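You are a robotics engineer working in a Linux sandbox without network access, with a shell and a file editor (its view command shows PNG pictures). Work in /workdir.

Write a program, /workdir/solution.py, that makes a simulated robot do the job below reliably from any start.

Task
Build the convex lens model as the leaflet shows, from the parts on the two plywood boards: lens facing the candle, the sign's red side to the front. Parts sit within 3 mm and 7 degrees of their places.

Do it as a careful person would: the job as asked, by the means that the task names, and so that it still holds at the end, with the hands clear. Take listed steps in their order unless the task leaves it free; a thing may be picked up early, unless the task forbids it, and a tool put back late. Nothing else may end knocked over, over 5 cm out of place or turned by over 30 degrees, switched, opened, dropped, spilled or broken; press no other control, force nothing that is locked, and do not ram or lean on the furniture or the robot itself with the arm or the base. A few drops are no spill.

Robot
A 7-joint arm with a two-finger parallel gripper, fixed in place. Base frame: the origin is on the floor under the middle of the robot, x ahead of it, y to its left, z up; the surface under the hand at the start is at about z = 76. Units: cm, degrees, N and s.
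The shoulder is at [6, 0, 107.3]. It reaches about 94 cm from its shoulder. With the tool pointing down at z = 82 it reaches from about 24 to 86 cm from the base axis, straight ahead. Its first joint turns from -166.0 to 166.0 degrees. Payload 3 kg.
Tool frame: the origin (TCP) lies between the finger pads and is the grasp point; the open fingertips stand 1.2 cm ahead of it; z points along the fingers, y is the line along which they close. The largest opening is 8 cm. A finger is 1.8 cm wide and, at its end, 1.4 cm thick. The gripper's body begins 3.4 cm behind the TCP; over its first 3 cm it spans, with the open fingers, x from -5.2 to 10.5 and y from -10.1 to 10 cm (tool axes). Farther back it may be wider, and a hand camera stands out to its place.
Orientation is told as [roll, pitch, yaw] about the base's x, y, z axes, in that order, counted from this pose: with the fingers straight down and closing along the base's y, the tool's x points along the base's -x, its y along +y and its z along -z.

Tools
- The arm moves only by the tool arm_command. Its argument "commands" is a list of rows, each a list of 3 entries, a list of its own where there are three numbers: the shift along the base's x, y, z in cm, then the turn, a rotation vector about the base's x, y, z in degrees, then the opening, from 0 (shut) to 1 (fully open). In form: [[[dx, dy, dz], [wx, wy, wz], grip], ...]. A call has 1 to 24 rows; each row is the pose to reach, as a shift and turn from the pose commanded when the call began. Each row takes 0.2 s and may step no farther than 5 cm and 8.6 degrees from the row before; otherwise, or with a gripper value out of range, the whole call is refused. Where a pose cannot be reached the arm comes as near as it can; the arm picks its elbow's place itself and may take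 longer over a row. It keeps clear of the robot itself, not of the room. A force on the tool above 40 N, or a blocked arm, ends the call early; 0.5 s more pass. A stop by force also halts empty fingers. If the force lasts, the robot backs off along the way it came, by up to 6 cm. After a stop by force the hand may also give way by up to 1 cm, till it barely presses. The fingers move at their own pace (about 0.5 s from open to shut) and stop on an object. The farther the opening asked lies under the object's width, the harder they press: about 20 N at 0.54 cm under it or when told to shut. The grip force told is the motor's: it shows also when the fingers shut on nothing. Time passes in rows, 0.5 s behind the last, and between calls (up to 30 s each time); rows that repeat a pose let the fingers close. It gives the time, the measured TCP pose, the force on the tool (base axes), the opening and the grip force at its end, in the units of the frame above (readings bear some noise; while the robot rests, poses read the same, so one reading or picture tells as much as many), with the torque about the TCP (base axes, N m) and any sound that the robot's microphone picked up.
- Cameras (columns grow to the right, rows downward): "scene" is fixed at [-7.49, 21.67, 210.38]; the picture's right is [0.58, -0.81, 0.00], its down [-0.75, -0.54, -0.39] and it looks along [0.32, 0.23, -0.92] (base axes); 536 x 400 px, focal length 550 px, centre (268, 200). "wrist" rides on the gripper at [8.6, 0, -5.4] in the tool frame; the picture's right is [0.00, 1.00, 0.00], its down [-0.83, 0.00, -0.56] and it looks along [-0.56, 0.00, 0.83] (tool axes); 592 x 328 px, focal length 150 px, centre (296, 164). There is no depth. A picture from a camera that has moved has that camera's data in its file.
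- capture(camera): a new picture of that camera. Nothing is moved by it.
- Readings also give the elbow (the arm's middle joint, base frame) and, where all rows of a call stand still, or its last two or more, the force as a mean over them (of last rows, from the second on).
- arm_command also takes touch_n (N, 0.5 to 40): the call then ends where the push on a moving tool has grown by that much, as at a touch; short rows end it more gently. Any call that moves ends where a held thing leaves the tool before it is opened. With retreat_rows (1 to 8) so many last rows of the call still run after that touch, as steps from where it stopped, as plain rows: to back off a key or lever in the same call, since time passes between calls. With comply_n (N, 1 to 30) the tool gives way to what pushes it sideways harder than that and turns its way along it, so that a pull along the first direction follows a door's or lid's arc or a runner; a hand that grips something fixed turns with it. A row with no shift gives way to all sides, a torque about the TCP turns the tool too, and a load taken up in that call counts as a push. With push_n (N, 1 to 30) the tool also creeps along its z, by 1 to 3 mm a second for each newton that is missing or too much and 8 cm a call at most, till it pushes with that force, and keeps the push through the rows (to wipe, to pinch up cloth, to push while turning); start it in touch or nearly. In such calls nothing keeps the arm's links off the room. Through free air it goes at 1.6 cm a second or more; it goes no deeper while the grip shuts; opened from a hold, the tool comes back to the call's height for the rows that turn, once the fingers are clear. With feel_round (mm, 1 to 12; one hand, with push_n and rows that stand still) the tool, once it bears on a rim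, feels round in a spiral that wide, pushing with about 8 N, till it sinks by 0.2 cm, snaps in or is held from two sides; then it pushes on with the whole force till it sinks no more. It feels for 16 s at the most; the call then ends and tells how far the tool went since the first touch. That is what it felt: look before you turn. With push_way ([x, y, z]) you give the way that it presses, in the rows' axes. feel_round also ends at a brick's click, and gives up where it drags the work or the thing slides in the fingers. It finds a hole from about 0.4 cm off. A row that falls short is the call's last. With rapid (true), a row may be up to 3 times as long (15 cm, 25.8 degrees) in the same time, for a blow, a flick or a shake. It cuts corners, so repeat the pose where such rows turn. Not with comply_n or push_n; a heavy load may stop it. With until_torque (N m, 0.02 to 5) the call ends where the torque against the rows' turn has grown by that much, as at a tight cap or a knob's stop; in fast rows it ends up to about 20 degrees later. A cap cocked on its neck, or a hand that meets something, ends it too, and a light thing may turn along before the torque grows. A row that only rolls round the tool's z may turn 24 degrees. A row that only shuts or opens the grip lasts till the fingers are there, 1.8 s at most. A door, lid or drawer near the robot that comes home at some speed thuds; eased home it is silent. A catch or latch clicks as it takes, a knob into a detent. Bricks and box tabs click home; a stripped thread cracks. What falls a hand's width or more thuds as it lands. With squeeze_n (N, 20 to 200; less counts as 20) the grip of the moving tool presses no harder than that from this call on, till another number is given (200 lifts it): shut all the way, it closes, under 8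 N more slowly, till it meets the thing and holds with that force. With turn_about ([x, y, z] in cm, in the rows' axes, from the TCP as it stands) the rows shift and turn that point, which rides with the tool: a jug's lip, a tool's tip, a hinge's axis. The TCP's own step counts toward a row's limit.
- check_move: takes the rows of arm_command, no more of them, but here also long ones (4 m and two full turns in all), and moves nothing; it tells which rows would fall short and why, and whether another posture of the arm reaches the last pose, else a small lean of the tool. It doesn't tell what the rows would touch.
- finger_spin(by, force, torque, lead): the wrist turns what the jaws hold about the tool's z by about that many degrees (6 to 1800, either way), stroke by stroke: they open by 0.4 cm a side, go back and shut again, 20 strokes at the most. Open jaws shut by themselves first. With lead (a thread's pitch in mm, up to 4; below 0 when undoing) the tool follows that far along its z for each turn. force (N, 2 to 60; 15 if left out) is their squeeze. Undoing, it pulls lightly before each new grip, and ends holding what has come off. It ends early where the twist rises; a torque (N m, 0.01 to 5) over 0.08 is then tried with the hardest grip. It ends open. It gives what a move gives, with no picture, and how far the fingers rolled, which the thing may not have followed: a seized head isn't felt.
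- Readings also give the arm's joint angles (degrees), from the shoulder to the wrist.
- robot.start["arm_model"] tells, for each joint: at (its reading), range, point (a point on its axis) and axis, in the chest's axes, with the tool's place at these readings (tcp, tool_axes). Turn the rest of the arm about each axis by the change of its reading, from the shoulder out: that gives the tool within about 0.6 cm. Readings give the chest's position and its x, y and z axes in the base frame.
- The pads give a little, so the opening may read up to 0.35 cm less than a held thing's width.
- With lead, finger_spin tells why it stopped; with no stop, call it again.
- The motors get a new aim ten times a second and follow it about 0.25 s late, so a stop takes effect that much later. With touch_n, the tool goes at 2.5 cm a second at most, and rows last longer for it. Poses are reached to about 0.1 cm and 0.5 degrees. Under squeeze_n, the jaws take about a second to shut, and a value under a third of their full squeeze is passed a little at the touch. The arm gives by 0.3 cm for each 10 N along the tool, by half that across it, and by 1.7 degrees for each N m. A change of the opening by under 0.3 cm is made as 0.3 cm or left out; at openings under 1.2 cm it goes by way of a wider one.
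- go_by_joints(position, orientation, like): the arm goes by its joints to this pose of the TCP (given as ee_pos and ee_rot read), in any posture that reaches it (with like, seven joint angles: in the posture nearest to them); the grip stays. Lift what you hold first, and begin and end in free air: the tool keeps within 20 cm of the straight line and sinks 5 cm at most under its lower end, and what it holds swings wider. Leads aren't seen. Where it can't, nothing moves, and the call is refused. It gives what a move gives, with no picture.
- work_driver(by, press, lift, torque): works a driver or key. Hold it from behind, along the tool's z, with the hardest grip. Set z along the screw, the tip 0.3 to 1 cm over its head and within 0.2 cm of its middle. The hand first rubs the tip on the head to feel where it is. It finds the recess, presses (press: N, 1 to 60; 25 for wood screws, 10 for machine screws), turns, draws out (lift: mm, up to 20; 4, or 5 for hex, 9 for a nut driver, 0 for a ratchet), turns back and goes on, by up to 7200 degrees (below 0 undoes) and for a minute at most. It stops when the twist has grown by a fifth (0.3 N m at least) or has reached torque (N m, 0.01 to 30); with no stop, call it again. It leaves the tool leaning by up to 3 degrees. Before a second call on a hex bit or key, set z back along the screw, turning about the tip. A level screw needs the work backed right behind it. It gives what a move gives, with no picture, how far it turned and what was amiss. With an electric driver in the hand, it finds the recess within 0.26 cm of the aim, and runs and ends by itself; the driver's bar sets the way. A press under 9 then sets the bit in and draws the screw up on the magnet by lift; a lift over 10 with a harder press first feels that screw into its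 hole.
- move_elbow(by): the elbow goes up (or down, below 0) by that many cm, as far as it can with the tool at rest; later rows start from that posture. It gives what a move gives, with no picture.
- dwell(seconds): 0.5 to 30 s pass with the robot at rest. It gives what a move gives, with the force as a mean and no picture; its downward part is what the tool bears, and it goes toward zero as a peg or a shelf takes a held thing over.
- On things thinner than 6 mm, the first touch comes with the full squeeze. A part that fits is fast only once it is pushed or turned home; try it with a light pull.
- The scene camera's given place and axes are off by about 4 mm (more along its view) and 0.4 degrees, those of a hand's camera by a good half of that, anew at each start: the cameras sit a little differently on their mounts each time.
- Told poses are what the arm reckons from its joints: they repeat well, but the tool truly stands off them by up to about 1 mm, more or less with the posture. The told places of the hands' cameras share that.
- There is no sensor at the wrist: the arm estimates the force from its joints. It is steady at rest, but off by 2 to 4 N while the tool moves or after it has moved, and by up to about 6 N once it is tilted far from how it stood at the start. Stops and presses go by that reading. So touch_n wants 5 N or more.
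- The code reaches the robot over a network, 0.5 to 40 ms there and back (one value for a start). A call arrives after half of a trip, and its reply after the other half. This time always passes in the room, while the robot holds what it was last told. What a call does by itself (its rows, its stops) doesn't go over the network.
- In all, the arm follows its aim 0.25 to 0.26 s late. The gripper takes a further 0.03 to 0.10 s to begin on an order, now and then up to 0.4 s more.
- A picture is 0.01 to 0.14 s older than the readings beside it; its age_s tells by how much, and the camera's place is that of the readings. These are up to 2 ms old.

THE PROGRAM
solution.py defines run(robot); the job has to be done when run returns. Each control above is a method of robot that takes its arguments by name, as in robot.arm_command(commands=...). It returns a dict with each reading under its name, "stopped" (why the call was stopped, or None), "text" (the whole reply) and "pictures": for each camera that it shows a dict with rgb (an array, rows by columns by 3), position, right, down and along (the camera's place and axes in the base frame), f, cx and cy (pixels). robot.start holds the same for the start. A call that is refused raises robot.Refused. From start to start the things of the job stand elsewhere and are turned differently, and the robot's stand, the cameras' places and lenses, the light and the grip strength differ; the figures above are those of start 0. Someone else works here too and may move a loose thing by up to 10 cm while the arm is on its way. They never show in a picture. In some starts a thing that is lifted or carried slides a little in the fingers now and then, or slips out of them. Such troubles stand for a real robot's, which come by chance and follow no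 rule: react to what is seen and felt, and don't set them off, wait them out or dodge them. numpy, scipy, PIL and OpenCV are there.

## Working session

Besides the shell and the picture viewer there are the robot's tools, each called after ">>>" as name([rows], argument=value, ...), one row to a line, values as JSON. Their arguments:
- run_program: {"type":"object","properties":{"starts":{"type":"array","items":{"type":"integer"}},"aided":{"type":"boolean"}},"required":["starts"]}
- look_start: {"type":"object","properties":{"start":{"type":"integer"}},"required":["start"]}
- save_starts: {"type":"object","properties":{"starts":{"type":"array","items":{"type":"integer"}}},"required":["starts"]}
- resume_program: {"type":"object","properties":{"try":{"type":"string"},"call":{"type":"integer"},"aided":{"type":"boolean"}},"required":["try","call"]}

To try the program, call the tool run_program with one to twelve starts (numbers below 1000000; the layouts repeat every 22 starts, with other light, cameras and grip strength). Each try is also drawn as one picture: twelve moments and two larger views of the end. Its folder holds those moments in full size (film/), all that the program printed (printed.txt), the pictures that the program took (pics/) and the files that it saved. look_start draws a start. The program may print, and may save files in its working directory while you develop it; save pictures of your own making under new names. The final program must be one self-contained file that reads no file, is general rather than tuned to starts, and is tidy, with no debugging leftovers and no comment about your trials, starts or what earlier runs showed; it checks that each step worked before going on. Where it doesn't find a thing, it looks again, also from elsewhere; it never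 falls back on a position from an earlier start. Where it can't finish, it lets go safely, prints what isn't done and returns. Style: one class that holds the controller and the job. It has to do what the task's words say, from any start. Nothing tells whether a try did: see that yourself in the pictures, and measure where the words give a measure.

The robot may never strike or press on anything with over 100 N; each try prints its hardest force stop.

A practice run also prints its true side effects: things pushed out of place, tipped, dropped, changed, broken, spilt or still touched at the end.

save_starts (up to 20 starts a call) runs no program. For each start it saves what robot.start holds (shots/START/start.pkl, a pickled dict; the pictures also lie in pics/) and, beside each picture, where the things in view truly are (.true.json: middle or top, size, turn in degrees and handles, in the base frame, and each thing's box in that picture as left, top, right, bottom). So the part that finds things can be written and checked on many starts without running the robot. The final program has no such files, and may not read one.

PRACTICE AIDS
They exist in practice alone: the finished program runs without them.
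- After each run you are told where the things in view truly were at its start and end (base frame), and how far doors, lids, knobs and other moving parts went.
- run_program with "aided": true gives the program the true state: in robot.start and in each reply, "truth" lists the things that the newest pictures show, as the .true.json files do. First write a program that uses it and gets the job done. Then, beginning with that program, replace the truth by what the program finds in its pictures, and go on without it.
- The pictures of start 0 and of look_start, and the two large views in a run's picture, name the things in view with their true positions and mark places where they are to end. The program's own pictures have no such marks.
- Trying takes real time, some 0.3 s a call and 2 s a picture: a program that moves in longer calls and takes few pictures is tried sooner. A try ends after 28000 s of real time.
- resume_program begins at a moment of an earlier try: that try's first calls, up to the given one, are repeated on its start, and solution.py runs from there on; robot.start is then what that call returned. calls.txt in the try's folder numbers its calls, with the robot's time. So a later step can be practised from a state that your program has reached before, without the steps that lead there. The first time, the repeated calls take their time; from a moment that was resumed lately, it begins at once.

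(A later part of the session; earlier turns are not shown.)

```bash
cd /workdir; cat src/a_math.py src/b_const.py src/b_shapes.py
```

```text
"""Builds the convex lens model: finds the parts with the hand camera, then sets them in the leaflet's order.

Poses are 4 x 4 matrices, often stacked; lengths are in cm and angles in degrees.
"""
from itertools import product
from types import SimpleNamespace

import cv2
import numpy as np
from scipy.spatial.transform import Rotation

X, Y, Z = np.eye(3)
CUBE = np.array(list(product((-1, 1), repeat=3)))


def unit(v):
    return v / (np.linalg.norm(v, axis=-1, keepdims=True) + 1e-12)


def dot(a, b):
    return (a * b).sum(-1)


def frame(axes=np.eye(3), origin=np.zeros(3)):
    axes, origin = np.asarray(axes, float), np.asarray(origin, float)
    pose = np.zeros(np.broadcast_shapes(axes.shape[:-2], origin.shape[:-1]) + (4, 4))
    pose[..., :3, :3], pose[..., :3, 3], pose[..., 3, 3] = axes, origin, 1
    return pose


def shift(x, y=None, z=None):
    return frame(origin=x if y is None else np.stack(np.broadcast_arrays(x, y, z), -1))


def turn(axis, angle=1.0):
    vector = np.asarray(angle, float)[..., None] * axis
    axes = Rotation.from_rotvec(vector.reshape(-1, 3), degrees=True).as_matrix()
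    return frame(axes.reshape(vector.shape + (3,)))


def invert(pose):
    axes = np.swapaxes(pose[..., :3, :3], -1, -2)
    return frame(axes, -(axes @ pose[..., :3, 3:])[..., 0])


def carry(pose, points):
    return np.asarray(points) @ np.swapaxes(pose[..., :3, :3], -1, -2) + pose[..., None, :3, 3]


def chain(*stacks):
    """Every product of one pose from each stack."""
    poses = np.eye(4)[None]
    for stack in stacks:
        poses = (poses[:, None] @ np.reshape(stack, (-1, 4, 4))).reshape(-1, 4, 4)
    return poses


def turn_between(a, b):
    """The rotation vector, in the outer frame's axes, that takes pose a to pose b."""
    return Rotation.from_matrix(b[..., :3, :3] @ np.swapaxes(a[..., :3, :3], -1, -2)).as_rotvec(degrees=True)


def angle_between(a, b):
    return np.degrees(np.arccos(np.clip(dot(unit(a), unit(b)), -1, 1)))


def heading(pose):
    return np.degrees(np.arctan2(pose[..., 1, 0], pose[..., 0, 0]))


def box(xs, ys, zs, pose=np.eye(4)):
    """A box is its pose, with its half sizes in the bottom row."""
    spans = np.array([xs, ys, zs], float)
    solid = pose @ shift(spans.mean(1))
    solid[3, :3] = np.abs(spans[:, 1] - spans[:, 0]) / 2
    return solid


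def prism(radius, zs):
    """An eight-sided prism round a circle, as four boxes."""
    return [box((-radius, radius), (-.42 * radius, .42 * radius), zs, turn(Z, a)) for a in (0, 45, 90, 135)]


def carry_boxes(pose, boxes):
    moved = pose[..., None, :, :] @ frame(boxes[..., :3, :3], boxes[..., :3, 3])
    moved[..., 3, :3] = boxes[..., 3, :3]
    return moved


def box_gaps(movers, fixed, limit):
    """The gap, up to limit, between each of the movers and the nearest fixed box; overlaps are negative."""
    a = movers.reshape(-1, 4, 4)
    gaps, radius = np.full(len(a), float(limit)), np.linalg.norm(a[:, 3, :3], axis=1)
    one, two = [1, 2, 0], [2, 0, 1]
    for b in fixed:
        t, hb = (a[:, :3, 3] - b[:3, 3]) @ b[:3, :3], b[3, :3]
        near = np.flatnonzero(np.linalg.norm(np.maximum(np.abs(t) - hb, 0), axis=1) < radius + limit)
        if not len(near):
            continue
        t, ha, r = t[near], a[near, 3, :3], b[:3, :3].T @ a[near, :3, :3]
        q = np.abs(r)
        faces = np.maximum(np.abs(t) - hb - dot(q, ha[:, None]),
                           np.abs((t[:, :, None] * r).sum(1)) - ha - hb @ q).max(1)
        span = (hb[one, None] * q[:, two] + hb[two, None] * q[:, one]
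                + ha[:, None, one] * q[:, :, two] + ha[:, None, two] * q[:, :, one])
        apart = np.abs(t[:, two, None] * r[:, one] - t[:, one, None] * r[:, two]) - span
        edges = np.where(q < .995, apart / np.sqrt(np.maximum(1 - q * q, 1e-3)), -np.inf).max((1, 2))
        gaps[near] = np.minimum(gaps[near], np.maximum(faces, edges))
    return gaps.reshape(movers.shape[:-2])


def hidden(eye, points, boxes, slack=.25):
    """Whether one of the boxes stands between the eye and each point."""
    blocked = np.zeros(points.shape[:-1], bool)
    sight = np.linalg.norm(points - eye, axis=-1)
    for b in boxes:
        start, ray = (eye - b[:3, 3]) @ b[:3, :3], (points - eye) @ b[:3, :3] + 1e-9
        low, high = (-b[3, :3] - start) / ray, (b[3, :3] - start) / ray
        enter, leave = np.minimum(low, high).max(-1), np.maximum(low, high).min(-1)
        blocked |= (enter < leave) & (leave > 0) & (enter < 1 - slack / sight)
    return blocked


# The hand, in the tool's frame, and the wrist
DOWN = turn(Y, 180)
MAX_OPENING = 8.0
HAND_LENGTH, WRIST_OFFSET, FOREARM_CRANK = 20.7, 8.8, 12.1
FINGER_MARGIN, BODY_MARGIN = .1, .25
FINGERS = np.array([box((-half, half), (side * near, side * far), zs) for side in (-1, 1) for half, near, far, zs in
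                    [(.9, 0, 1.45, (-.6, 1.2)), (1.0, .6, 2.1, (-1.5, -.6)), (1.05, 1.0, 2.65, (-3.4, -1.5))]])
HAND = np.array([box((-2.2, 2.2), (-10.2, 10.2), (-5.2, -3.4)), box((-3.1, 3.1), (-10.4, 10.4), (-10.3, -5.2)),
                 box((-5.2, -2.5), (-1.9, 1.9), (-10, -4.7)), box((3, 8.2), (-1, 1), (-10, -6.6)),
                 box((-1.3, 1.3), (-1.4, 1.4), (-1.3, 1.3), shift(8.9, 0, -6.35) @ turn(Y, -34)),
                 box((-8.8, 4.6), (-4.6, 4.6), (-16, -10.3))])
WRIST = np.array([box((-4.8, 13.3), (-5.5, 5.5), (-7.5, 5.5))])
FOREARM = np.array([box((-28, 5.2), (-12, 12), (-5.5, 5.5))])
HEADROOM = 10.0
STANDOFF = 4.0
SPARE_OPENING = 1.2


# What a camera can see of a thing is a list of marks: spots of one colour and bits of edge.
DARK, WOOD, CARD, GREEN, YELLOW, RED, WHITE, CORNER, OUTLINE, DARK_INSIDE, BRIGHT_INSIDE = range(11)
POINT, TANGENT, FACE, NEXT_FACE, KIND, SIZE = slice(0, 3), slice(3, 6), slice(6, 9), slice(9, 12), 12, 13


def marks(point, tangent, face, next_face, kind, size):
    vectors = np.hstack(np.broadcast_arrays(np.reshape(point, (-1, 3)), tangent, face, next_face))
    return np.column_stack([vectors, np.full(len(vectors), kind), np.full(len(vectors), size)])


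def carry_marks(pose, rows):
    turned = (rows[:, :12].reshape(-1, 4, 3) @ pose[:3, :3].T).reshape(-1, 12)
    turned[:, POINT] += pose[:3, 3]
    return np.column_stack([turned, rows[:, 12:]])


def spaced(low, high, step):
    count = max(round(abs(high - low) / step), 1)
    return low + (high - low) * (np.arange(count) + .5) / count, abs(high - low) / count


def stroke(a, b, face, next_face, kind, step):
    way = np.subtract(b, a)
    along, size = spaced(0, np.linalg.norm(way), step)
    return marks(a + along[:, None] * unit(way), unit(way), face, next_face, kind, size)


def paint(xs, ys, z, colour, step):
    (x, dx), (y, dy) = spaced(*xs, step), spaced(*ys, step)
    return marks(list(product(x, y, [z])), X, Z, Z, colour, dx * dy)


def patch(xs, ys, z, colour, step):
    """A rectangle that is darker or brighter than the face round it."""
    corners = [(xs[0], ys[0], z), (xs[1], ys[0], z), (xs[1], ys[1], z), (xs[0], ys[1], z)]
    kind = DARK_INSIDE if colour == DARK else BRIGHT_INSIDE
    return np.vstack([stroke(corners[i - 1], corners[i], Z, Z, kind, step) for i in range(4)]
                     + [paint(xs, ys, z, colour, 2 * step)])


def cuboid(half, colour, step, bevel=0.0):
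    rows = []
    for i in range(3):
        axes, (a, b, c) = np.roll(np.eye(3), i, 0), np.roll(half, -i)
        u, v, w = axes.T
        for side in (-1, 1):
            rows.append(carry_marks(frame(axes * side), paint((-a, a), (-b, b), c, colour, 1.6 * step)))
            for other in (-1, 1):
                corner = side * (a - bevel) * u + other * (b - bevel) * v
                rows.append(stroke(corner - (c - bevel) * w, corner + (c - bevel) * w, side * u, other * v, CORNER, step))
    return np.vstack(rows)


def revolve(rows, count):
    return np.vstack([carry_marks(pose, rows) for pose in turn(Z, np.arange(count) * 360 / count)])


def ring(radius, z, face, next_face, kind, step):
    count = int(np.clip(2 * np.pi * radius / step, 12, 48))
    return revolve(marks((radius, 0, z), Y, face, next_face, kind, 2 * np.pi * radius / count), count)


def disc(radii, z, face, colour, step):
    places, width = spaced(*radii, 1.6 * step)
    rows = np.vstack([ring(r, z, face, face, colour, 1.6 * step) for r in places])
    rows[:, SIZE] *= width
    return rows


def wall(radii, zs, colour, step):
    """The side of a cylinder or cone: its colour, and the lines along it that may form its outline."""
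    a, b = np.array([radii[0], 0, zs[0]]), np.array([radii[1], 0, zs[1]])
    face = unit(np.cross(Y, b - a))
    left, right = turn(Z, [-7.5, 7.5])[:, :3, :3] @ face
    spots = stroke(a, b, face, face, colour, 2 * step)
    spots[:, SIZE] *= np.pi * sum(radii) / 16
    return np.vstack([revolve(stroke(a, b, left, right, OUTLINE, step), 24), revolve(spots, 16)])


def drum(radii, zs, colour, step):
    side = unit(np.array([zs[1] - zs[0], 0, radii[0] - radii[1]]))
    return np.vstack([wall(radii, zs, colour, step), ring(radii[0], zs[0], -Z, side, CORNER, step),
                      ring(radii[1], zs[1], Z, side, CORNER, step)])


def recolour(rows, face, colour):
    rows[(rows[:, KIND] <= WHITE) & (rows[:, FACE] @ face > .9), KIND] = colour
    return rows


def without(rows, xs, ys, zs):
    spans = np.array([xs, ys, zs])
    return rows[((rows[:, POINT] < spans[:, 0]) | (rows[:, POINT] > spans[:, 1])).any(1)]


def shape(rows, boxes, corners=None, twins=np.eye(4), stances=np.eye(4)):
    """Twins are the turns that leave a thing looking the same; stances are the ways it can rest."""
    boxes = np.array(boxes)
    if corners is None:
        corners = carry(boxes[0], CUBE * boxes[0][3, :3])
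    return SimpleNamespace(marks=np.vstack(rows), boxes=boxes, corners=corners, twins=chain(twins),
                           stances=chain(stances), size=np.ptp(corners, axis=0).max())


def rims(*circles):
    return carry(turn(Z, np.arange(0, 360, 22.5)), [(r, 0, z) for r, z in circles]).reshape(-1, 3)


def slab(half):
    return box(*((-h, h) for h in half))


def make_shapes():
    """Each thing in its own frame. The base and the boards have theirs in the middle of their tops."""
    every = np.arange(0, 360, 15.)
    flip = turn(Z, [0, 180])
    shapes = {}

    plate = carry_marks(shift(0, 0, -1.2), cuboid((18.5, 6.25, 1.2), DARK, 1.0))
    boss = np.vstack([drum((2.9, 2.72), (0, 1.15), CARD, .5), disc((0, 2.72), 1.15, Z, CARD, .5)])
    shapes["base"] = shape(
        [without(plate, (-3.5, 2.5), (-3, 3), (-1, 1)), carry_marks(shift(-.52, 0, 0), boss),
         patch((-16.26, -13.74), (2.14, 4.66), 0, DARK, .25), patch((-16.26, -13.74), (-4.66, -2.14), 0, DARK, .25),
         patch((2, 11.2), (-5.2, -4.8), 0, DARK, .4), carry_marks(shift(14, 0, 0), ring(1.68, 0, Z, Z, DARK_INSIDE, .3)),
         patch((-13.05, -4.5), (-.09, .09), 0, WHITE, .5), patch((3.45, 11.83), (-.09, .09), 0, WHITE, .5),
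         patch((-.61, -.43), (3.8, 5.84), 0, WHITE, .3), patch((-.61, -.43), (-5.84, -3.8), 0, WHITE, .3)],
        [box((-18.5, 18.5), (-6.25, 6.25), (-2.4, 0))] + list(carry_boxes(shift(-.52, 0, 0), np.array(prism(2.9, (0, 1.15))))))

    bar = without(cuboid((1.2, 1.2, 1.6), CARD, .25, .04), (-.25, .25), (-2, 2), (0, 2))
    notch = without(patch((-.205, .205), (0, 1.6), 1.2, DARK, .25), (-.2, .2), (1.59, 2), (0, 2))
    shapes["block"] = shape(
        [bar, without(without(patch((-.205, .205), (-1.2, 1.2), 1.6, DARK, .25), (-1, 1), (1.19, 2), (0, 2)),
                      (-1, 1), (-2, -1.19), (0, 2))] + [carry_marks(t @ turn(X, 90), notch) for t in flip],
        [slab((1.2, 1.2, 1.6))], twins=flip,
        stances=[np.eye(4), turn(X, 90), turn(Y, 90), turn(X, 180)])

    shapes["screen"] = shape([cuboid((5.5, .15, 5.75), WHITE, .5)], [slab((5.5, .15, 5.75))],
                             twins=chain(flip, turn(Y, [0, 180])), stances=[np.eye(4), turn(X, 90)])
    shapes["sign"] = shape([recolour(cuboid((4.5, .15, 2.5), CARD, .4), -Y, RED)], [slab((4.5, .15, 2.5))],
                           stances=turn(X, [0, 90, -90]))

    slope = np.array([.993, 0, .116])
    slit = patch((-2.15, 2.15), (-.34, .34), 7.05, DARK, .2)
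    slit[slit[:, KIND] == DARK, SIZE] *= 6
    shapes["cup"] = shape(
        [wall((3.32, 2.5), (.5, 7.6), WHITE, .6), ring(3.48, .12, -Z, slope, CORNER, .5), ring(2.5, 7.6, Z, slope, CORNER, .35),
         without(disc((0, 2.4), 7.05, Z, WHITE, .5), (-3, 3), (-.5, .5), (0, 9)),
         slit],
        prism(3.5, (0, 1)) + prism(3.25, (1, 3.3)) + prism(3.0, (3.3, 5.5)) + prism(2.75, (5.5, 7.6)),
        rims((3.5, 0), (2.5, 7.6)), flip, [np.eye(4), *chain(turn(Y, 97), turn(Z, [0, 45, 90, 135]))])

    shapes["lens"] = shape([ring(2.5, 0, Z, -Z, CORNER, .35)], prism(2.5, (-.4, .4)), rims((2.5, 0), (.1, .4), (.1, -.4)),
                           chain(turn(Z, every), turn(X, [0, 180])), [turn(Y, 90), np.eye(4)])

    shapes["cap"] = shape(
        [drum((1.6, 1.6), (-.9, .9), GREEN, .25), disc((0, 1.6), -.9, -Z, GREEN, .3), disc((.85, 1.4), .9, Z, WHITE, .25),
         ring(1.43, .9, Z, Z, BRIGHT_INSIDE, .25), ring(.82, .9, Z, Z, DARK_INSIDE, .25)],
        prism(1.6, (-.9, .9)), rims((1.6, -.9), (1.6, .9)), turn(Z, every), turn(Y, [0, 90, 180]))

    shapes["candle"] = shape(
        [drum((.65, .65), (-3.6, 3.05), YELLOW, .3), drum((.65, .22), (3.05, 3.6), YELLOW, .3)],
        prism(.65, (-3.6, 3.6)) + [box((-.1, .1), (-.1, .1), (3.6, 4.4))], rims((.65, -3.6), (.65, 3.05)), turn(Z, every),
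        turn(Y, [0, 90]))

    board = carry_marks(shift(0, 0, -.8), cuboid((9.5, 9, .8), WOOD, 1.0))
    solid = [box((-9.5, 9.5), (-9, 9), (-1.6, 0))]
    for name, rows in (("screen board", [board]), ("lens board", [board, patch((-4.4, -3.6), (-6.33, -2.27), 0, DARK, .3)])):
        for part, (home, place) in STORED.items():
            if home == name:
                standing = without(carry_marks(place, shapes[part].marks), (-20, 20), (-20, 20), (-5, 0))
                standing[:, SIZE] *= np.where(standing[:, KIND] == YELLOW, 5, 1)
                rows.append(standing[standing[:, KIND] != WHITE])
        shapes[name] = shape(rows, solid)

    sheet = turn(X, 60)
    print_ = [without(paint((-21, 21), (0, 29.7), 0, WHITE, 3), (0, 20), (0, 9), (-1, 1)),
              patch((1, 19.2), (1.4, 7.6), 0, DARK, .7), stroke((-21, 0, 0), (-21, 29.7, 0), Z, -Z, CORNER, 1.5),
              stroke((21, 0, 0), (21, 29.7, 0), Z, -Z, CORNER, 1.5), stroke((-21, 29.7, 0), (21, 29.7, 0), Z, -Z, CORNER, 1.5)]
    print_ += [stroke((-20, v, 0), (20, v, 0), Z, Z, CORNER, 2) for v in (.7, 9.4, 18.2, 26.9)]
    print_ += [stroke((u, 9.4, 0), (u, 26.9, 0), Z, Z, CORNER, 2) for u in (-10.1, 0, 10.1)]
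    shapes["leaflet"] = shape([carry_marks(sheet, np.vstack(print_))],
                              [box((-15, 15), (-1.8, 20), (-2.3, 0)), box((-21.5, 21.5), (-.5, 30.5), (-3, .5), sheet)])
    return shapes


FIXTURES = ["base", "screen board", "lens board", "leaflet"]
PARTS = ["first block", "second block", "screen", "cup", "lens", "cap", "candle", "sign"]
# Where parts stand in the slots of their boards, and where they go on the base
STORED = {"screen": ("screen board", shift(0, 6, 4.55)), "sign": ("screen board", shift(0, .5, 1.3)),
          "lens": ("lens board", shift(-4, -4.3, 1.3) @ turn(Y, 90)), "candle": ("lens board", shift(5, -5, 2.4))}
PLACES = {"first block": shift(-15, 3.4, .7), "second block": shift(-15, -3.4, .7),
          "screen": shift(-15, 0, 6.45) @ turn(Z, 90), "cup": shift(-.52, 0, 0) @ turn(Z, 90),
          "lens": shift(-.52, 0, 8.3) @ turn(Y, 90), "cap": shift(14, 0, .3), "candle": shift(14, 0, 3.6),
          "sign": shift(6.6, -5, 1.3)}
SHAPES = make_shapes()


def make_grips(name, sides, most_slant, height, depths):
    """Tool poses in a part's frame: by the side it is taken from, the depth of the grip and the tool's slant."""
    slants = np.arange(-most_slant, most_slant + 1, 10)
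    poses = np.array([[shift(0, 0, height) @ side @ turn(Y, slants) @ shift(0, 0, depth) @ DOWN for depth in depths]
                      for side in sides])
    costs = np.abs(slants) / 120 + .08 * np.arange(len(depths))[:, None] + np.zeros(poses.shape[:3])
    room = box_gaps(carry_boxes(poses, HAND), SHAPES[name].boxes, 1).min(-1)
    return SimpleNamespace(poses=poses.reshape(-1, 4, 4), costs=np.where(room > .3, costs, np.inf).ravel(), slants=len(slants))


GRIPS = {"block": make_grips("block", [np.eye(4), turn(Z, 90), turn(X, 90)], 180, 0, (.85, 1.1, 1.3)),
         "screen": make_grips("screen", [np.eye(4)], 40, 4.6, (0, .5)),
         "sign": make_grips("sign", turn(Z, [0, 180]), 50, 1.4, (0, .5)),
         "cup": make_grips("cup", turn(Z, np.arange(0, 180, 15)), 30, 7.0, (0,)),
         "lens": make_grips("lens", [turn(X, 90)], 0, 0, (.8, 1.1)),
         "cap": make_grips("cap", [np.eye(4)], 130, 0, (.6, 1.1, 1.35)),
         "candle": make_grips("candle", [np.eye(4)], 50, 1.9, (0,))}
# How far each part sinks into its place, and flat spots where a part can be set down to be gripped anew
SINKING = {"block": .9, "screen": 1.6, "cup": 1.15, "lens": 1.3, "cap": .6, "candle": 1.2, "sign": 1.2}
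SPOTS = {"base": [(-8.5, -3), (-8.5, 3), (7, 2.5), (7, -1.5)], "screen board": [(-5.5, -5.5), (0, -5.5), (5.5, -5.5)],
         "lens board": [(-5, 4), (0, 3), (5, 4), (.5, -4)]}
```

```bash
cd /workdir; cat src/b_views.py src/c_arm.py src/d_look.py
```

```text
# Each colour's range of hue, chroma and lightness, from the logarithms of white-balanced channels
COLOUR_RANGES = np.array([[(-999, 999), (-1, .2), (-9, -.8)], [(11, 42), (.12, .45), (-1.3, 9)],
                          [(24, 55), (.2, .8), (-1.5, 9)], [(-85, -15), (.25, 9), (-9, 9)],
                          [(0, 19), (.38, 9), (-1.2, 9)], [(62, 115), (.4, 9), (-9, 9)],
                          [(-999, 999), (-1, .16), (-.75, 9)]], np.float32)
COLOUR_SOFTNESS = np.array([3, .05, .15], np.float32)
DIRECTIONS = 8
# How much it tells to find a mark of each kind where it is expected
WORTH = np.array([1, .7, .5, 1, 1, 1, .1, 1, 1, 1.6, 1.3])
SHARE = np.array([1, 1, 1, 1, 1, 1, 1, 2, 4, 1, 1])


def colour_maps(rgb):
    """For each colour, a map that runs from -1 where the picture clearly hasn't it to 1 where it has."""
    level = np.log(cv2.GaussianBlur(rgb, (0, 0), .7) + 8)
    sample = level[::3, ::3].reshape(-1, 3)
    sample = sample[sample.mean(1) >= np.median(sample.mean(1))]
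    tints, cast = sample - sample.mean(1, keepdims=True), np.zeros(3, np.float32)
    for reach in (.25, .12, .08, .05):
        near = np.linalg.norm(tints - cast, axis=1) < reach
        cast = np.median(tints[near], 0) if near.any() else cast
    level -= cast + np.median(sample.mean(1))
    red, yellow = level[..., 0] - level[..., 1], level[..., 1] - level[..., 2]
    values = np.stack([np.degrees(np.arctan2(red, yellow)), np.hypot(red, yellow), level.mean(-1)], -1)
    return np.stack([np.clip((np.minimum(values - span[:, 0], span[:, 1] - values) / COLOUR_SOFTNESS).min(-1), -1, 1)
                     for span in COLOUR_RANGES])


def edge_maps(image):
    """For each direction, a map of the distance to the nearest edge that runs that way; and the least clear slope."""
    smooth = cv2.GaussianBlur(image, (0, 0), .8)
    dx, dy = cv2.Sobel(smooth, -1, 1, 0) / 8, cv2.Sobel(smooth, -1, 0, 1) / 8
    across = np.arctan2(2 * dot(dx, dy), dot(dx, dx) - dot(dy, dy)) / 2
    slope = np.sqrt(((dx * np.cos(across)[..., None] + dy * np.sin(across)[..., None]) ** 2).mean(-1))
    least = max(3 * float(np.median(slope)), 1.6)
    edges = cv2.Canny(*((40 * slope * f(across)).astype(np.int16) for f in (np.cos, np.sin)),
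                      40 * least, 60 * least, L2gradient=True) > 0
    maps = []
    for angle in np.arange(DIRECTIONS) * np.pi / DIRECTIONS:
        fitting = edges & (np.abs(np.sin(across - angle)) > np.cos(np.radians(24)))
        maps.append(cv2.distanceTransform((~fitting).astype(np.uint8), cv2.DIST_L2, 3))
    return np.stack(maps), least


def make_view(shot, hand=None):
    """A picture, made ready for fitting. A hand camera's picture comes with boxes round the hand."""
    rgb = np.asarray(shot["rgb"], np.float32)
    image = 60 * np.log(rgb + 40)
    distances, least = edge_maps(image)
    return SimpleNamespace(told=frame(np.stack([shot["right"], shot["down"], shot["along"]], -1), shot["position"]),
                           focal=shot["f"], centre=np.array([shot["cx"], shot["cy"]], float), image=image,
                           colours=colour_maps(rgb), distances=distances, least=least, hand=hand)


def project(view, points):
    """The pixels of points that are given in the camera's frame."""
    return view.centre + view.focal * points[..., :2] / np.maximum(points[..., 2:], .1)


def depth_map(view, boxes):
    """How far ahead the nearest box is, for every second pixel. The boxes are given in the camera's frame."""
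    height, width = view.image.shape[:2]
    pixels = np.stack(np.meshgrid(np.arange(1, width + 1, 2), np.arange(1, height + 1, 2)), -1)
    rays = np.dstack([(pixels - view.centre) / view.focal, np.ones(pixels.shape[:2])]).astype(np.float32)
    depth = np.full(rays.shape[:2], 1e3, np.float32)
    for b in boxes:
        corners = carry(b, CUBE * b[3, :3])
        if corners[:, 2].max() < .5:
            continue
        part = np.s_[:, :]
        if corners[:, 2].min() > .5:
            spots = np.clip(project(view, corners) / 2, 0, width).astype(int)
            part = np.s_[spots[:, 1].min():spots[:, 1].max() + 1, spots[:, 0].min():spots[:, 0].max() + 1]
        start, ways = -b[:3, 3] @ b[:3, :3], rays[part] @ b[:3, :3] + 1e-9
        low, high = (-b[3, :3] - start) / ways, (b[3, :3] - start) / ways
        enter, leave = np.minimum(low, high).max(-1), np.maximum(low, high).min(-1)
        depth[part] = np.where((enter < leave) & (enter > 0), np.minimum(depth[part], enter), depth[part])
    return depth


def in_sight(view, depth, poses, rows):
    """The marks that a camera sees of a thing at each of these poses, which are given in the camera's frame."""
    eyes = invert(poses)[:, :3, 3]
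    span = np.linalg.norm(eyes, axis=1, keepdims=True)
    front, next_front = ((eyes @ rows[:, face].T - dot(rows[:, POINT], rows[:, face])) / span for face in (FACE, NEXT_FACE))
    flat = rows[:, KIND] > OUTLINE
    which, mark = np.nonzero(np.where(rows[:, KIND] == OUTLINE, front * next_front < 0,
                                      np.maximum(front, next_front) > np.where(flat, .15, 0)))
    axes = poses[which, :3, :3]
    points = np.einsum("nij,nj->ni", axes, rows[mark, POINT]) + poses[which, :3, 3]
    pixels = project(view, points)
    inside = (points[:, 2] > 1.5) & (pixels > 3).all(1) & (pixels < np.array(view.image.shape[1::-1]) - 3).all(1)
    cells = np.where(inside[:, None], pixels / 2, 0).astype(int)
    seen = inside & (points[:, 2] * .985 - .2 < depth[cells[:, 1], cells[:, 0]])
    points, which, mark = points[seen], which[seen], mark[seen]
    tangents = np.einsum("nij,nj->ni", axes[seen], rows[mark, TANGENT])
    along = tangents[:, :2] - points[:, :2] * tangents[:, 2:] / points[:, 2:]
    return SimpleNamespace(which=which, mark=mark, points=points, pixels=pixels[seen], along=along,
                           facing=front[which, mark])


def evidence(view, depth, poses, rows, slack):
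    """How much the picture speaks for each pose, and how much it could at best."""
    s = in_sight(view, depth, poses, rows)
    kind, (u, v) = rows[s.mark, KIND].astype(int), s.pixels.astype(int).T
    spot = kind <= WHITE
    direction = np.round(np.arctan2(s.along[:, 1], s.along[:, 0]) / np.pi * DIRECTIONS).astype(int) % DIRECTIONS
    miss = view.distances[direction, v, u] / (1.3 + slack * view.focal / s.points[:, 2])
    votes = np.where(spot, view.colours[np.minimum(kind, WHITE), v, u], np.maximum(1 - .8 * miss ** 2, -.6))
    spots, edges = (max(rows[part, SIZE].sum(), 1e-6) for part in (rows[:, KIND] <= WHITE, rows[:, KIND] > WHITE))
    weights = rows[s.mark, SIZE] * np.where(spot, 3 * s.facing / spots,
                                            2 * np.minimum(np.linalg.norm(s.along, axis=1), 1) / edges)
    worth = WORTH[kind]
    votes = np.where(spot, np.minimum(votes * np.maximum(worth, 1), worth), votes * worth)
    return np.array([np.bincount(s.which, weights * w, len(poses)) for w in (votes, worth)])


def edge_errors(view, depth, pose, rows, reach):
    """For each edge mark: how many pixels it lies off the picture's edge, and how that changes as the thing moves."""
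    rows = rows[rows[:, KIND] > WHITE]
    s = in_sight(view, depth, pose[None], rows)
    if not len(s.mark):
        return np.zeros(0), np.zeros((0, 6)), np.zeros(0)
    along = unit(s.along)
    across = along[:, ::-1] * (1, -1)
    reach = np.minimum(1.5 + reach * view.focal / s.points[:, 2], 12)
    steps = np.arange(-14, 14.1, .25)
    profile = 0
    for side in (-.8, 0, .8):
        at = (s.pixels[:, None] + steps[:, None] * across[:, None] + side * along[:, None] - .5).astype(np.float32)
        profile = profile + cv2.remap(view.image, at[..., 0], at[..., 1], cv2.INTER_CUBIC) / 3
    change, steps = (profile[:, 6:] - profile[:, :-6]) / 1.5, steps[4:-4]
    kind = rows[s.mark, KIND, None]
    slope = np.where(kind > OUTLINE, change.mean(2) * np.where(kind == BRIGHT_INSIDE, 1, -1), np.sqrt((change ** 2).mean(2)))
    before, here, after = slope[:, :-2], slope[:, 1:-1], slope[:, 2:]
    appeal = ((here >= before) & (here > after) & (here > view.least) & (np.abs(steps) < reach[:, None])) * (
        np.sqrt(np.abs(here)) * np.exp(-(steps / reach[:, None]) ** 2))
    pick = np.arange(len(appeal)), appeal.argmax(1)
    offset = steps[pick[1]] + .125 * (before[pick] - after[pick]) / (before[pick] - 2 * here[pick] + after[pick] - 1e-9)
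    pull = np.column_stack([across, -dot(across, s.points[:, :2]) / s.points[:, 2]]) * view.focal / s.points[:, 2:]
    length = rows[s.mark, SIZE] * np.linalg.norm(s.along, axis=1) * view.focal / s.points[:, 2]
    weights = (appeal[pick] > 0) * np.clip(here[pick] / (4 * view.least), 0, 1) * np.minimum(length / 4, 1)
    scale = reach / 4
    return (np.where(weights > 0, offset, 0), np.hstack([pull, np.radians(np.cross(s.points, pull))]),
            weights / (scale ** 2 + np.where(weights > 0, offset, 0) ** 2))


MOUNT_PLAY = np.array([.25, .25, .45, .3, .3, .3])
RESTING_PLAY = np.array([2, 2, .08, .15, .15, 20])
LEANING_PLAY = np.array([2, 2, .4, 15, 15, 20])
EDGE_TRUST = .15
LOOSE = ["first block", "second block", "cup", "cap"]
SUPPORTS = ["screen board", "lens board", "base"]


OVERVIEW_HEIGHT = 33.5
SURE = .3
SLOTTED_PLAY = np.array([.2, .2, .08, 1.5, 1.5, 1])
LEAST_SEEN = {"lens": -1, "screen": .1}


HELD_PLAY = np.array([.12, .1, .12, .5, 2, .5])
BASE_PLAY = np.array([.3, .3, .12, .15, .15, .6])
MOUNTED_PLAY = np.array([.15, .15, .12, 1, 1, 2])
HOLDERS = {"screen": ["first block", "second block"], "lens": ["cup"], "candle": ["cap"]}
TIPPING = {"block": 2, "cap": 3, "cup": 0}
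REGRIP = 2.0
SQUEEZE = 20
OVERSHOOT = .2
NUDGES = [(0, 0), (0, 0), (.06, 0), (-.06, 0), (0, .06), (0, -.06)]


CUP_WIDTH = 5.4


class LensModelBuilder:
    """The controller and the job."""

    def __init__(self, robot):
        self.robot = robot
        self.reading = robot.start
        self.aim = self.tool()
        self.opening = MAX_OPENING
        joints = np.array(robot.start["arm_model"]["point"]) + robot.start["chest position"]
        self.shoulder = joints[1]
        self.upper_arm = np.linalg.norm(joints[3] - joints[1])
        self.forearm = np.linalg.norm(joints[4] - joints[3])
        self.mount = invert(self.tool()) @ self.camera_pose(robot.start["pictures"]["wrist"])
        self.mount_error = np.eye(4)
        self.table = 76.0
        self.headroom = HEADROOM
        self.things = {}
        for name in FIXTURES + PARTS:
            kind = name if name in SHAPES else "block"
            self.things[name] = SimpleNamespace(name=name, kind=kind, shape=SHAPES[kind], pose=None, last_seen=None,
                                                slotted=False, place=None)
        self.base = self.things["base"]
        self.held = None
        self.in_hand = None
        self.random = np.random.default_rng(0)

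    # ------------------------------------------------------------------ the arm and the room it moves in

    def tool(self):
        axes = Rotation.from_euler("xyz", self.reading["ee_rot"], degrees=True).as_matrix()
        return frame(axes, self.reading["ee_pos"]) @ DOWN

    def wrist(self, places, pointing):
        """With the elbow up: the wrist's place, the forearm's axis and the way from the wrist to the last joint."""
        last = places - HAND_LENGTH * pointing
        axis = unit((last - self.shoulder) * (1, 1, 0)) + .3 * Z
        for _ in range(8):
            offset = unit(axis - dot(axis, pointing)[..., None] * pointing)
            arm = last - WRIST_OFFSET * offset - self.shoulder
            reach = np.linalg.norm(arm, axis=-1)
            corner = (reach ** 2 + self.forearm ** 2 - self.upper_arm ** 2) / (2 * reach * self.forearm)
            pitch = np.arcsin(arm[..., 2] / reach) - np.arccos(np.clip(corner, -1, 1)) - np.radians(FOREARM_CRANK)
            axis = unit(arm * (1, 1, 0)) * np.cos(pitch)[..., None] + np.sin(pitch)[..., None] * Z
        return arm + self.shoulder, axis, offset

    def posture(self, poses):
        """How the arm stands at these tool poses, and the strain of it: infinite where it shouldn't go."""
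        pointing = poses[..., :3, 2]
        place, axis, offset = self.wrist(poses[..., :3, 3], pointing)
        reach = np.linalg.norm(place - self.shoulder, axis=-1)
        bend = angle_between(axis, pointing)
        twist = np.degrees(np.arctan2(dot(offset, poses[..., :3, 1]), -dot(offset, poses[..., :3, 0])))
        twist = (twist + 225) % 360 - 225
        hinge = np.cross(pointing, offset)
        roll = angle_between(hinge, np.cross(axis, Z))
        strain = (np.maximum(reach - 68.5, 0) / 2.5 + np.maximum(22 - bend, 0) / 12
                  + np.maximum(np.abs(twist + 45) - 120, 0) / 30 + np.maximum(roll - 60, 0) / 40)
        fine = (reach < 71.2) & (reach > 28) & (bend > 9) & (np.abs(twist + 45) < 148) & (roll < 100)
        return SimpleNamespace(strain=np.where(fine, strain, np.inf), twist=twist,
                               link=frame(np.stack([offset, hinge, pointing], -1), place),
                               forearm=frame(np.stack([axis, hinge, np.cross(axis, hinge)], -1), place))

    @staticmethod
    def hand_boxes(opening):
        """The fingers' boxes, then the hand's, in the tool's frame."""
        boxes = np.tile(np.concatenate([FINGERS, HAND]), np.shape(opening) + (1, 1, 1))
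        boxes[..., :len(FINGERS), 1, 3] += np.sign(FINGERS[:, 1, 3]) * np.asarray(opening)[..., None] / 2
        return boxes

    def obstacles(self, without=()):
        """Boxes round all that is known to stand on the table, and the table."""
        boxes = [box((-200, 200), (-200, 200), (self.table - 20, self.table + self.headroom))[None]]
        for thing in self.things.values():
            if thing.pose is not None and thing is not self.held and all(thing is not t for t in without):
                boxes.append(carry_boxes(thing.pose, thing.shape.boxes))
        return np.concatenate(boxes)

    def clearance(self, poses, opening, obstacles, limit=2.0):
        """The least gap between the obstacles and the fingers, hand and wrist, less each one's margin."""
        arm = self.posture(poses)
        hand = self.hand_boxes(opening)
        boxes = np.concatenate([carry_boxes(poses, hand), carry_boxes(arm.link, WRIST),
                                carry_boxes(arm.forearm, FOREARM)], -3)
        margins = np.where(np.arange(boxes.shape[-3]) < len(FINGERS), FINGER_MARGIN, BODY_MARGIN)
        return np.minimum((box_gaps(boxes, obstacles, limit + BODY_MARGIN) - margins).min(-1), limit)

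    @staticmethod
    def line(a, b, step=1.0, degrees=4.0):
        """Poses from a (left out) to b, the TCP going straight."""
        way, vector = b[:3, 3] - a[:3, 3], turn_between(a, b)
        count = int(max(np.linalg.norm(way) / step, np.linalg.norm(vector) / degrees)) + 1
        s = np.arange(1, count + 1) / count
        return frame(turn(vector, s)[:, :3, :3] @ a[:3, :3], a[:3, 3] + s[:, None] * way)

    def sweep(self, a, b):
        """Poses from a (left out) to b, going round the shoulder, with the last joint turning evenly."""
        ends = np.stack([a, b])
        arms = ends[:, :3, 3] - self.shoulder
        bearings = np.degrees(np.arctan2(arms[:, 1], arms[:, 0]))
        local = turn(Z, -bearings) @ shift(-self.shoulder) @ ends
        twists = self.posture(ends).twist
        count = int(max(np.linalg.norm(arms[1] - arms[0]) / 1.2, np.ptp(twists) / 3.5, np.ptp(bearings) / 2,
                        angle_between(a[:3, 2], b[:3, 2]) / 3.5)) + 1
        s = np.arange(1, count + 1) / count
        mixed = (shift(self.shoulder) @ turn(Z, np.interp(s, (0, 1), bearings))
                 @ (local[0] + s[:, None, None] * (local[1] - local[0])))
        places, pointing = mixed[:, :3, 3], unit(mixed[:, :3, 2])
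        offset = self.wrist(places, pointing)[2]
        axes = np.stack([-offset, np.cross(offset, pointing), pointing], -1)
        return frame(axes, places) @ turn(Z, np.interp(s, (0, 1), twists))

    def route(self, start, goal):
        """A clear way between two tool poses: direct, else over the top, drawn in toward the robot if need be."""
        obstacles = self.obstacles()

        def room(poses):
            gaps = self.clearance(poses, self.opening, obstacles)
            if self.held is not None:
                load = carry_boxes(poses @ self.in_hand, self.held.shape.boxes)
                gaps = np.minimum(gaps, box_gaps(load, obstacles, 2.0).min(-1))
            return gaps

        def raised(pose, height, inward, upright):
            back = unit((self.shoulder - pose[:3, 3]) * (1, 1, 0))
            lean = np.cross(pose[:3, 2], -Z)
            axes = turn(unit(lean), upright * angle_between(pose[:3, 2], -Z)) @ pose
            return frame(axes[:3, :3], pose[:3, 3] + inward * back + max(height - pose[2, 3], 0) * Z)

        ends = np.stack([start, goal])
        at_ends, best = room(ends), (-np.inf, None)
        top = ends[:, 2, 3].max()
        heights = [top, top + 3] + [h for h in self.table + np.array([13, 18, 24, 32]) if h > top + 4]
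        for way in [None] + sorted(product(heights, (0, 4, 9, 18), (0, 1)), key=lambda w: w[0] + w[1] + 6 * w[2]):
            if way is None:
                path = self.sweep(start, goal)
            else:
                a, b = raised(start, *way), raised(goal, *way)
                path = np.concatenate([self.line(start, a), self.sweep(a, b), self.line(b, goal)])
            gone = (np.linalg.norm(path[:, None, :3, 3] - ends[:, :3, 3], axis=-1)
                    + .15 * np.linalg.norm([turn_between(end, path) for end in ends], axis=-1).T)
            if np.isinf(self.posture(path).strain[gone[:, 0] > 4]).any():
                continue
            spare = (room(path) - np.minimum((at_ends - .1 + .15 * gone).min(1), 1.2)).min()
            if spare >= 0:
                return path
            best = max(best, (spare, path), key=lambda b: b[0])
        return best[1] if best[0] > -.5 else None

    def command(self, path, hold=0, **options):
        """Sends poses to the arm, in as many calls as it takes. Tells why it stopped early, if it did."""
        path = np.concatenate([path] + [path[-1:]] * hold)
        for first in range(0, len(path), 24):
            poses = path[first:first + 24]
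            grip = 0.0 if self.held else min(self.opening / MAX_OPENING, 1.0)
            rows = [[way.tolist(), vector.tolist(), grip]
                    for way, vector in zip(poses[:, :3, 3] - self.aim[:3, 3], turn_between(self.aim, poses))]
            self.reading = self.robot.arm_command(commands=rows, **options)
            trouble = self.reading["stopped"] or ("out of reach" if "out of reach" in self.reading["text"] else None)
            self.aim = self.tool() if trouble else poses[-1]
            if trouble:
                return trouble
        return None

    def follow(self, path):
        """Moves through free air along a finely sampled path."""
        rows, last = [], self.aim
        for here, beyond in zip(path, path[1:]):
            if (np.linalg.norm(beyond[:3, 3] - last[:3, 3]) > 3.5 or np.linalg.norm(turn_between(last, beyond)) > 8
                    or angle_between(here[:3, 3] - last[:3, 3], beyond[:3, 3] - here[:3, 3]) > 30):
                rows.extend(self.line(last, here, 4.5, 8.3))
                last = here
        rows.extend(self.line(last, path[-1], 4.5, 8.3))
        trouble = self.command(np.array(rows), hold=3)
        if trouble:
            raise RuntimeError(f"the arm stopped on its way: {trouble}")
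        # The arm's own aim isn't told; the readings scatter round it.
        now = self.tool()
        self.aim = frame((turn(turn_between(self.aim, now), .2) @ self.aim)[:3, :3],
                         .8 * self.aim[:3, 3] + .2 * now[:3, 3])

    def travel(self, goal):
        path = self.route(self.aim, goal)
        if path is None:
            raise RuntimeError("no clear way was found")
        self.follow(path)
        if abs(self.reading["joint angles"][2]) > 22:
            self.reading = self.robot.move_elbow(by=12)

    @staticmethod
    def camera_pose(shot):
        return frame(np.stack([shot["right"], shot["down"], shot["along"]], -1), shot["position"])

    # ------------------------------------------------------------------ looking

    def viewpoint(self, target, distance, wanted=None, avoid=(), subject=None):
        """A clear, reachable tool pose that shows the target, from the wanted side or from none seen before."""
        out = unit((target - self.shoulder) * (1, 1, 0))
        turns = chain(turn(np.cross(out, Z), [0, 15, 30]), turn(Z, np.arange(0, 360, 15.)),
                      turn(Y, [-20, 0, 15, 30]), DOWN)
        spots = np.array(list(product((-.55, 0, .55), (-.55, -.25, 0), (1,))))
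        poses = np.repeat(turns, len(spots), 0)
        spots = np.tile(spots, (len(turns), 1))
        sides = -unit((poses[:, :3, :3] @ self.mount[:3, :3] @ spots[..., None])[..., 0])
        poses[:, :3, 3] = target + distance * sides - poses[:, :3, :3] @ self.mount[:3, 3]
        arm = self.posture(poses)
        cost = (arm.strain + .4 * np.abs(spots[:, 0]) + .4 * np.abs(spots[:, 1] + .25)
                + angle_between(poses[:, :3, 2], -Z) / 60 + np.abs(arm.twist - self.posture(self.aim).twist) / 300)
        if wanted is not None:
            cost += angle_between(sides, wanted) / 15
        else:
            cost += np.abs(angle_between(sides, Z) - 33) / 20
        for side in avoid:
            cost += np.maximum(55 - angle_between(sides, side), 0) / 15
        order = np.argsort(cost)[:min(np.isfinite(cost).sum(), 900)]
        order = order[self.clearance(poses[order], self.opening, self.obstacles()) > 1.0]
        around = target + np.array([(0, 0, 0), (1, 0, 0), (-1, 0, 0), (0, 1, 0), (0, -1, 0)])
        eyes = (target + distance * sides[order])[:, None]
        screened = hidden(eyes, around + 0 * eyes, self.obstacles([subject])[1:], 1.0).mean(-1)
        for i in order[np.argsort(cost[order] + 5 * screened)[:12]]:
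            if self.route(self.aim, poses[i]) is not None:
                return poses[i]
        return None

    def view(self, shot):
        return make_view(shot, carry_boxes(self.tool(), self.hand_boxes(self.reading["width"])[:8]))

    def look(self):
        return self.view(self.robot.capture(camera="wrist")["pictures"]["wrist"])

    def look_at(self, target, distance, wanted=None, earlier=(), subject=None):
        """Takes a picture of a place: from the wanted side, else from another side than the earlier ones."""
        avoid = [view.told[:3, 3] - target for view in earlier]
        for farther in (1, 1.25, 1.6, 2.2):
            pose = self.viewpoint(target, distance * farther, wanted, avoid, subject)
            if pose is not None:
                self.travel(pose)
                break
        return self.look()

    def look_down(self, place, bearing):
        """Takes a picture from high above a place, or as near to that as the arm gets."""
        for share in (1, .85, .7, .55):
            spot = self.shoulder + share * (place - self.shoulder)
            pose = shift(spot[0], spot[1], self.table + OVERVIEW_HEIGHT) @ turn(Z, bearing) @ DOWN
            if np.isfinite(self.posture(pose).strain):
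                self.travel(pose)
                break
        return self.look()
```

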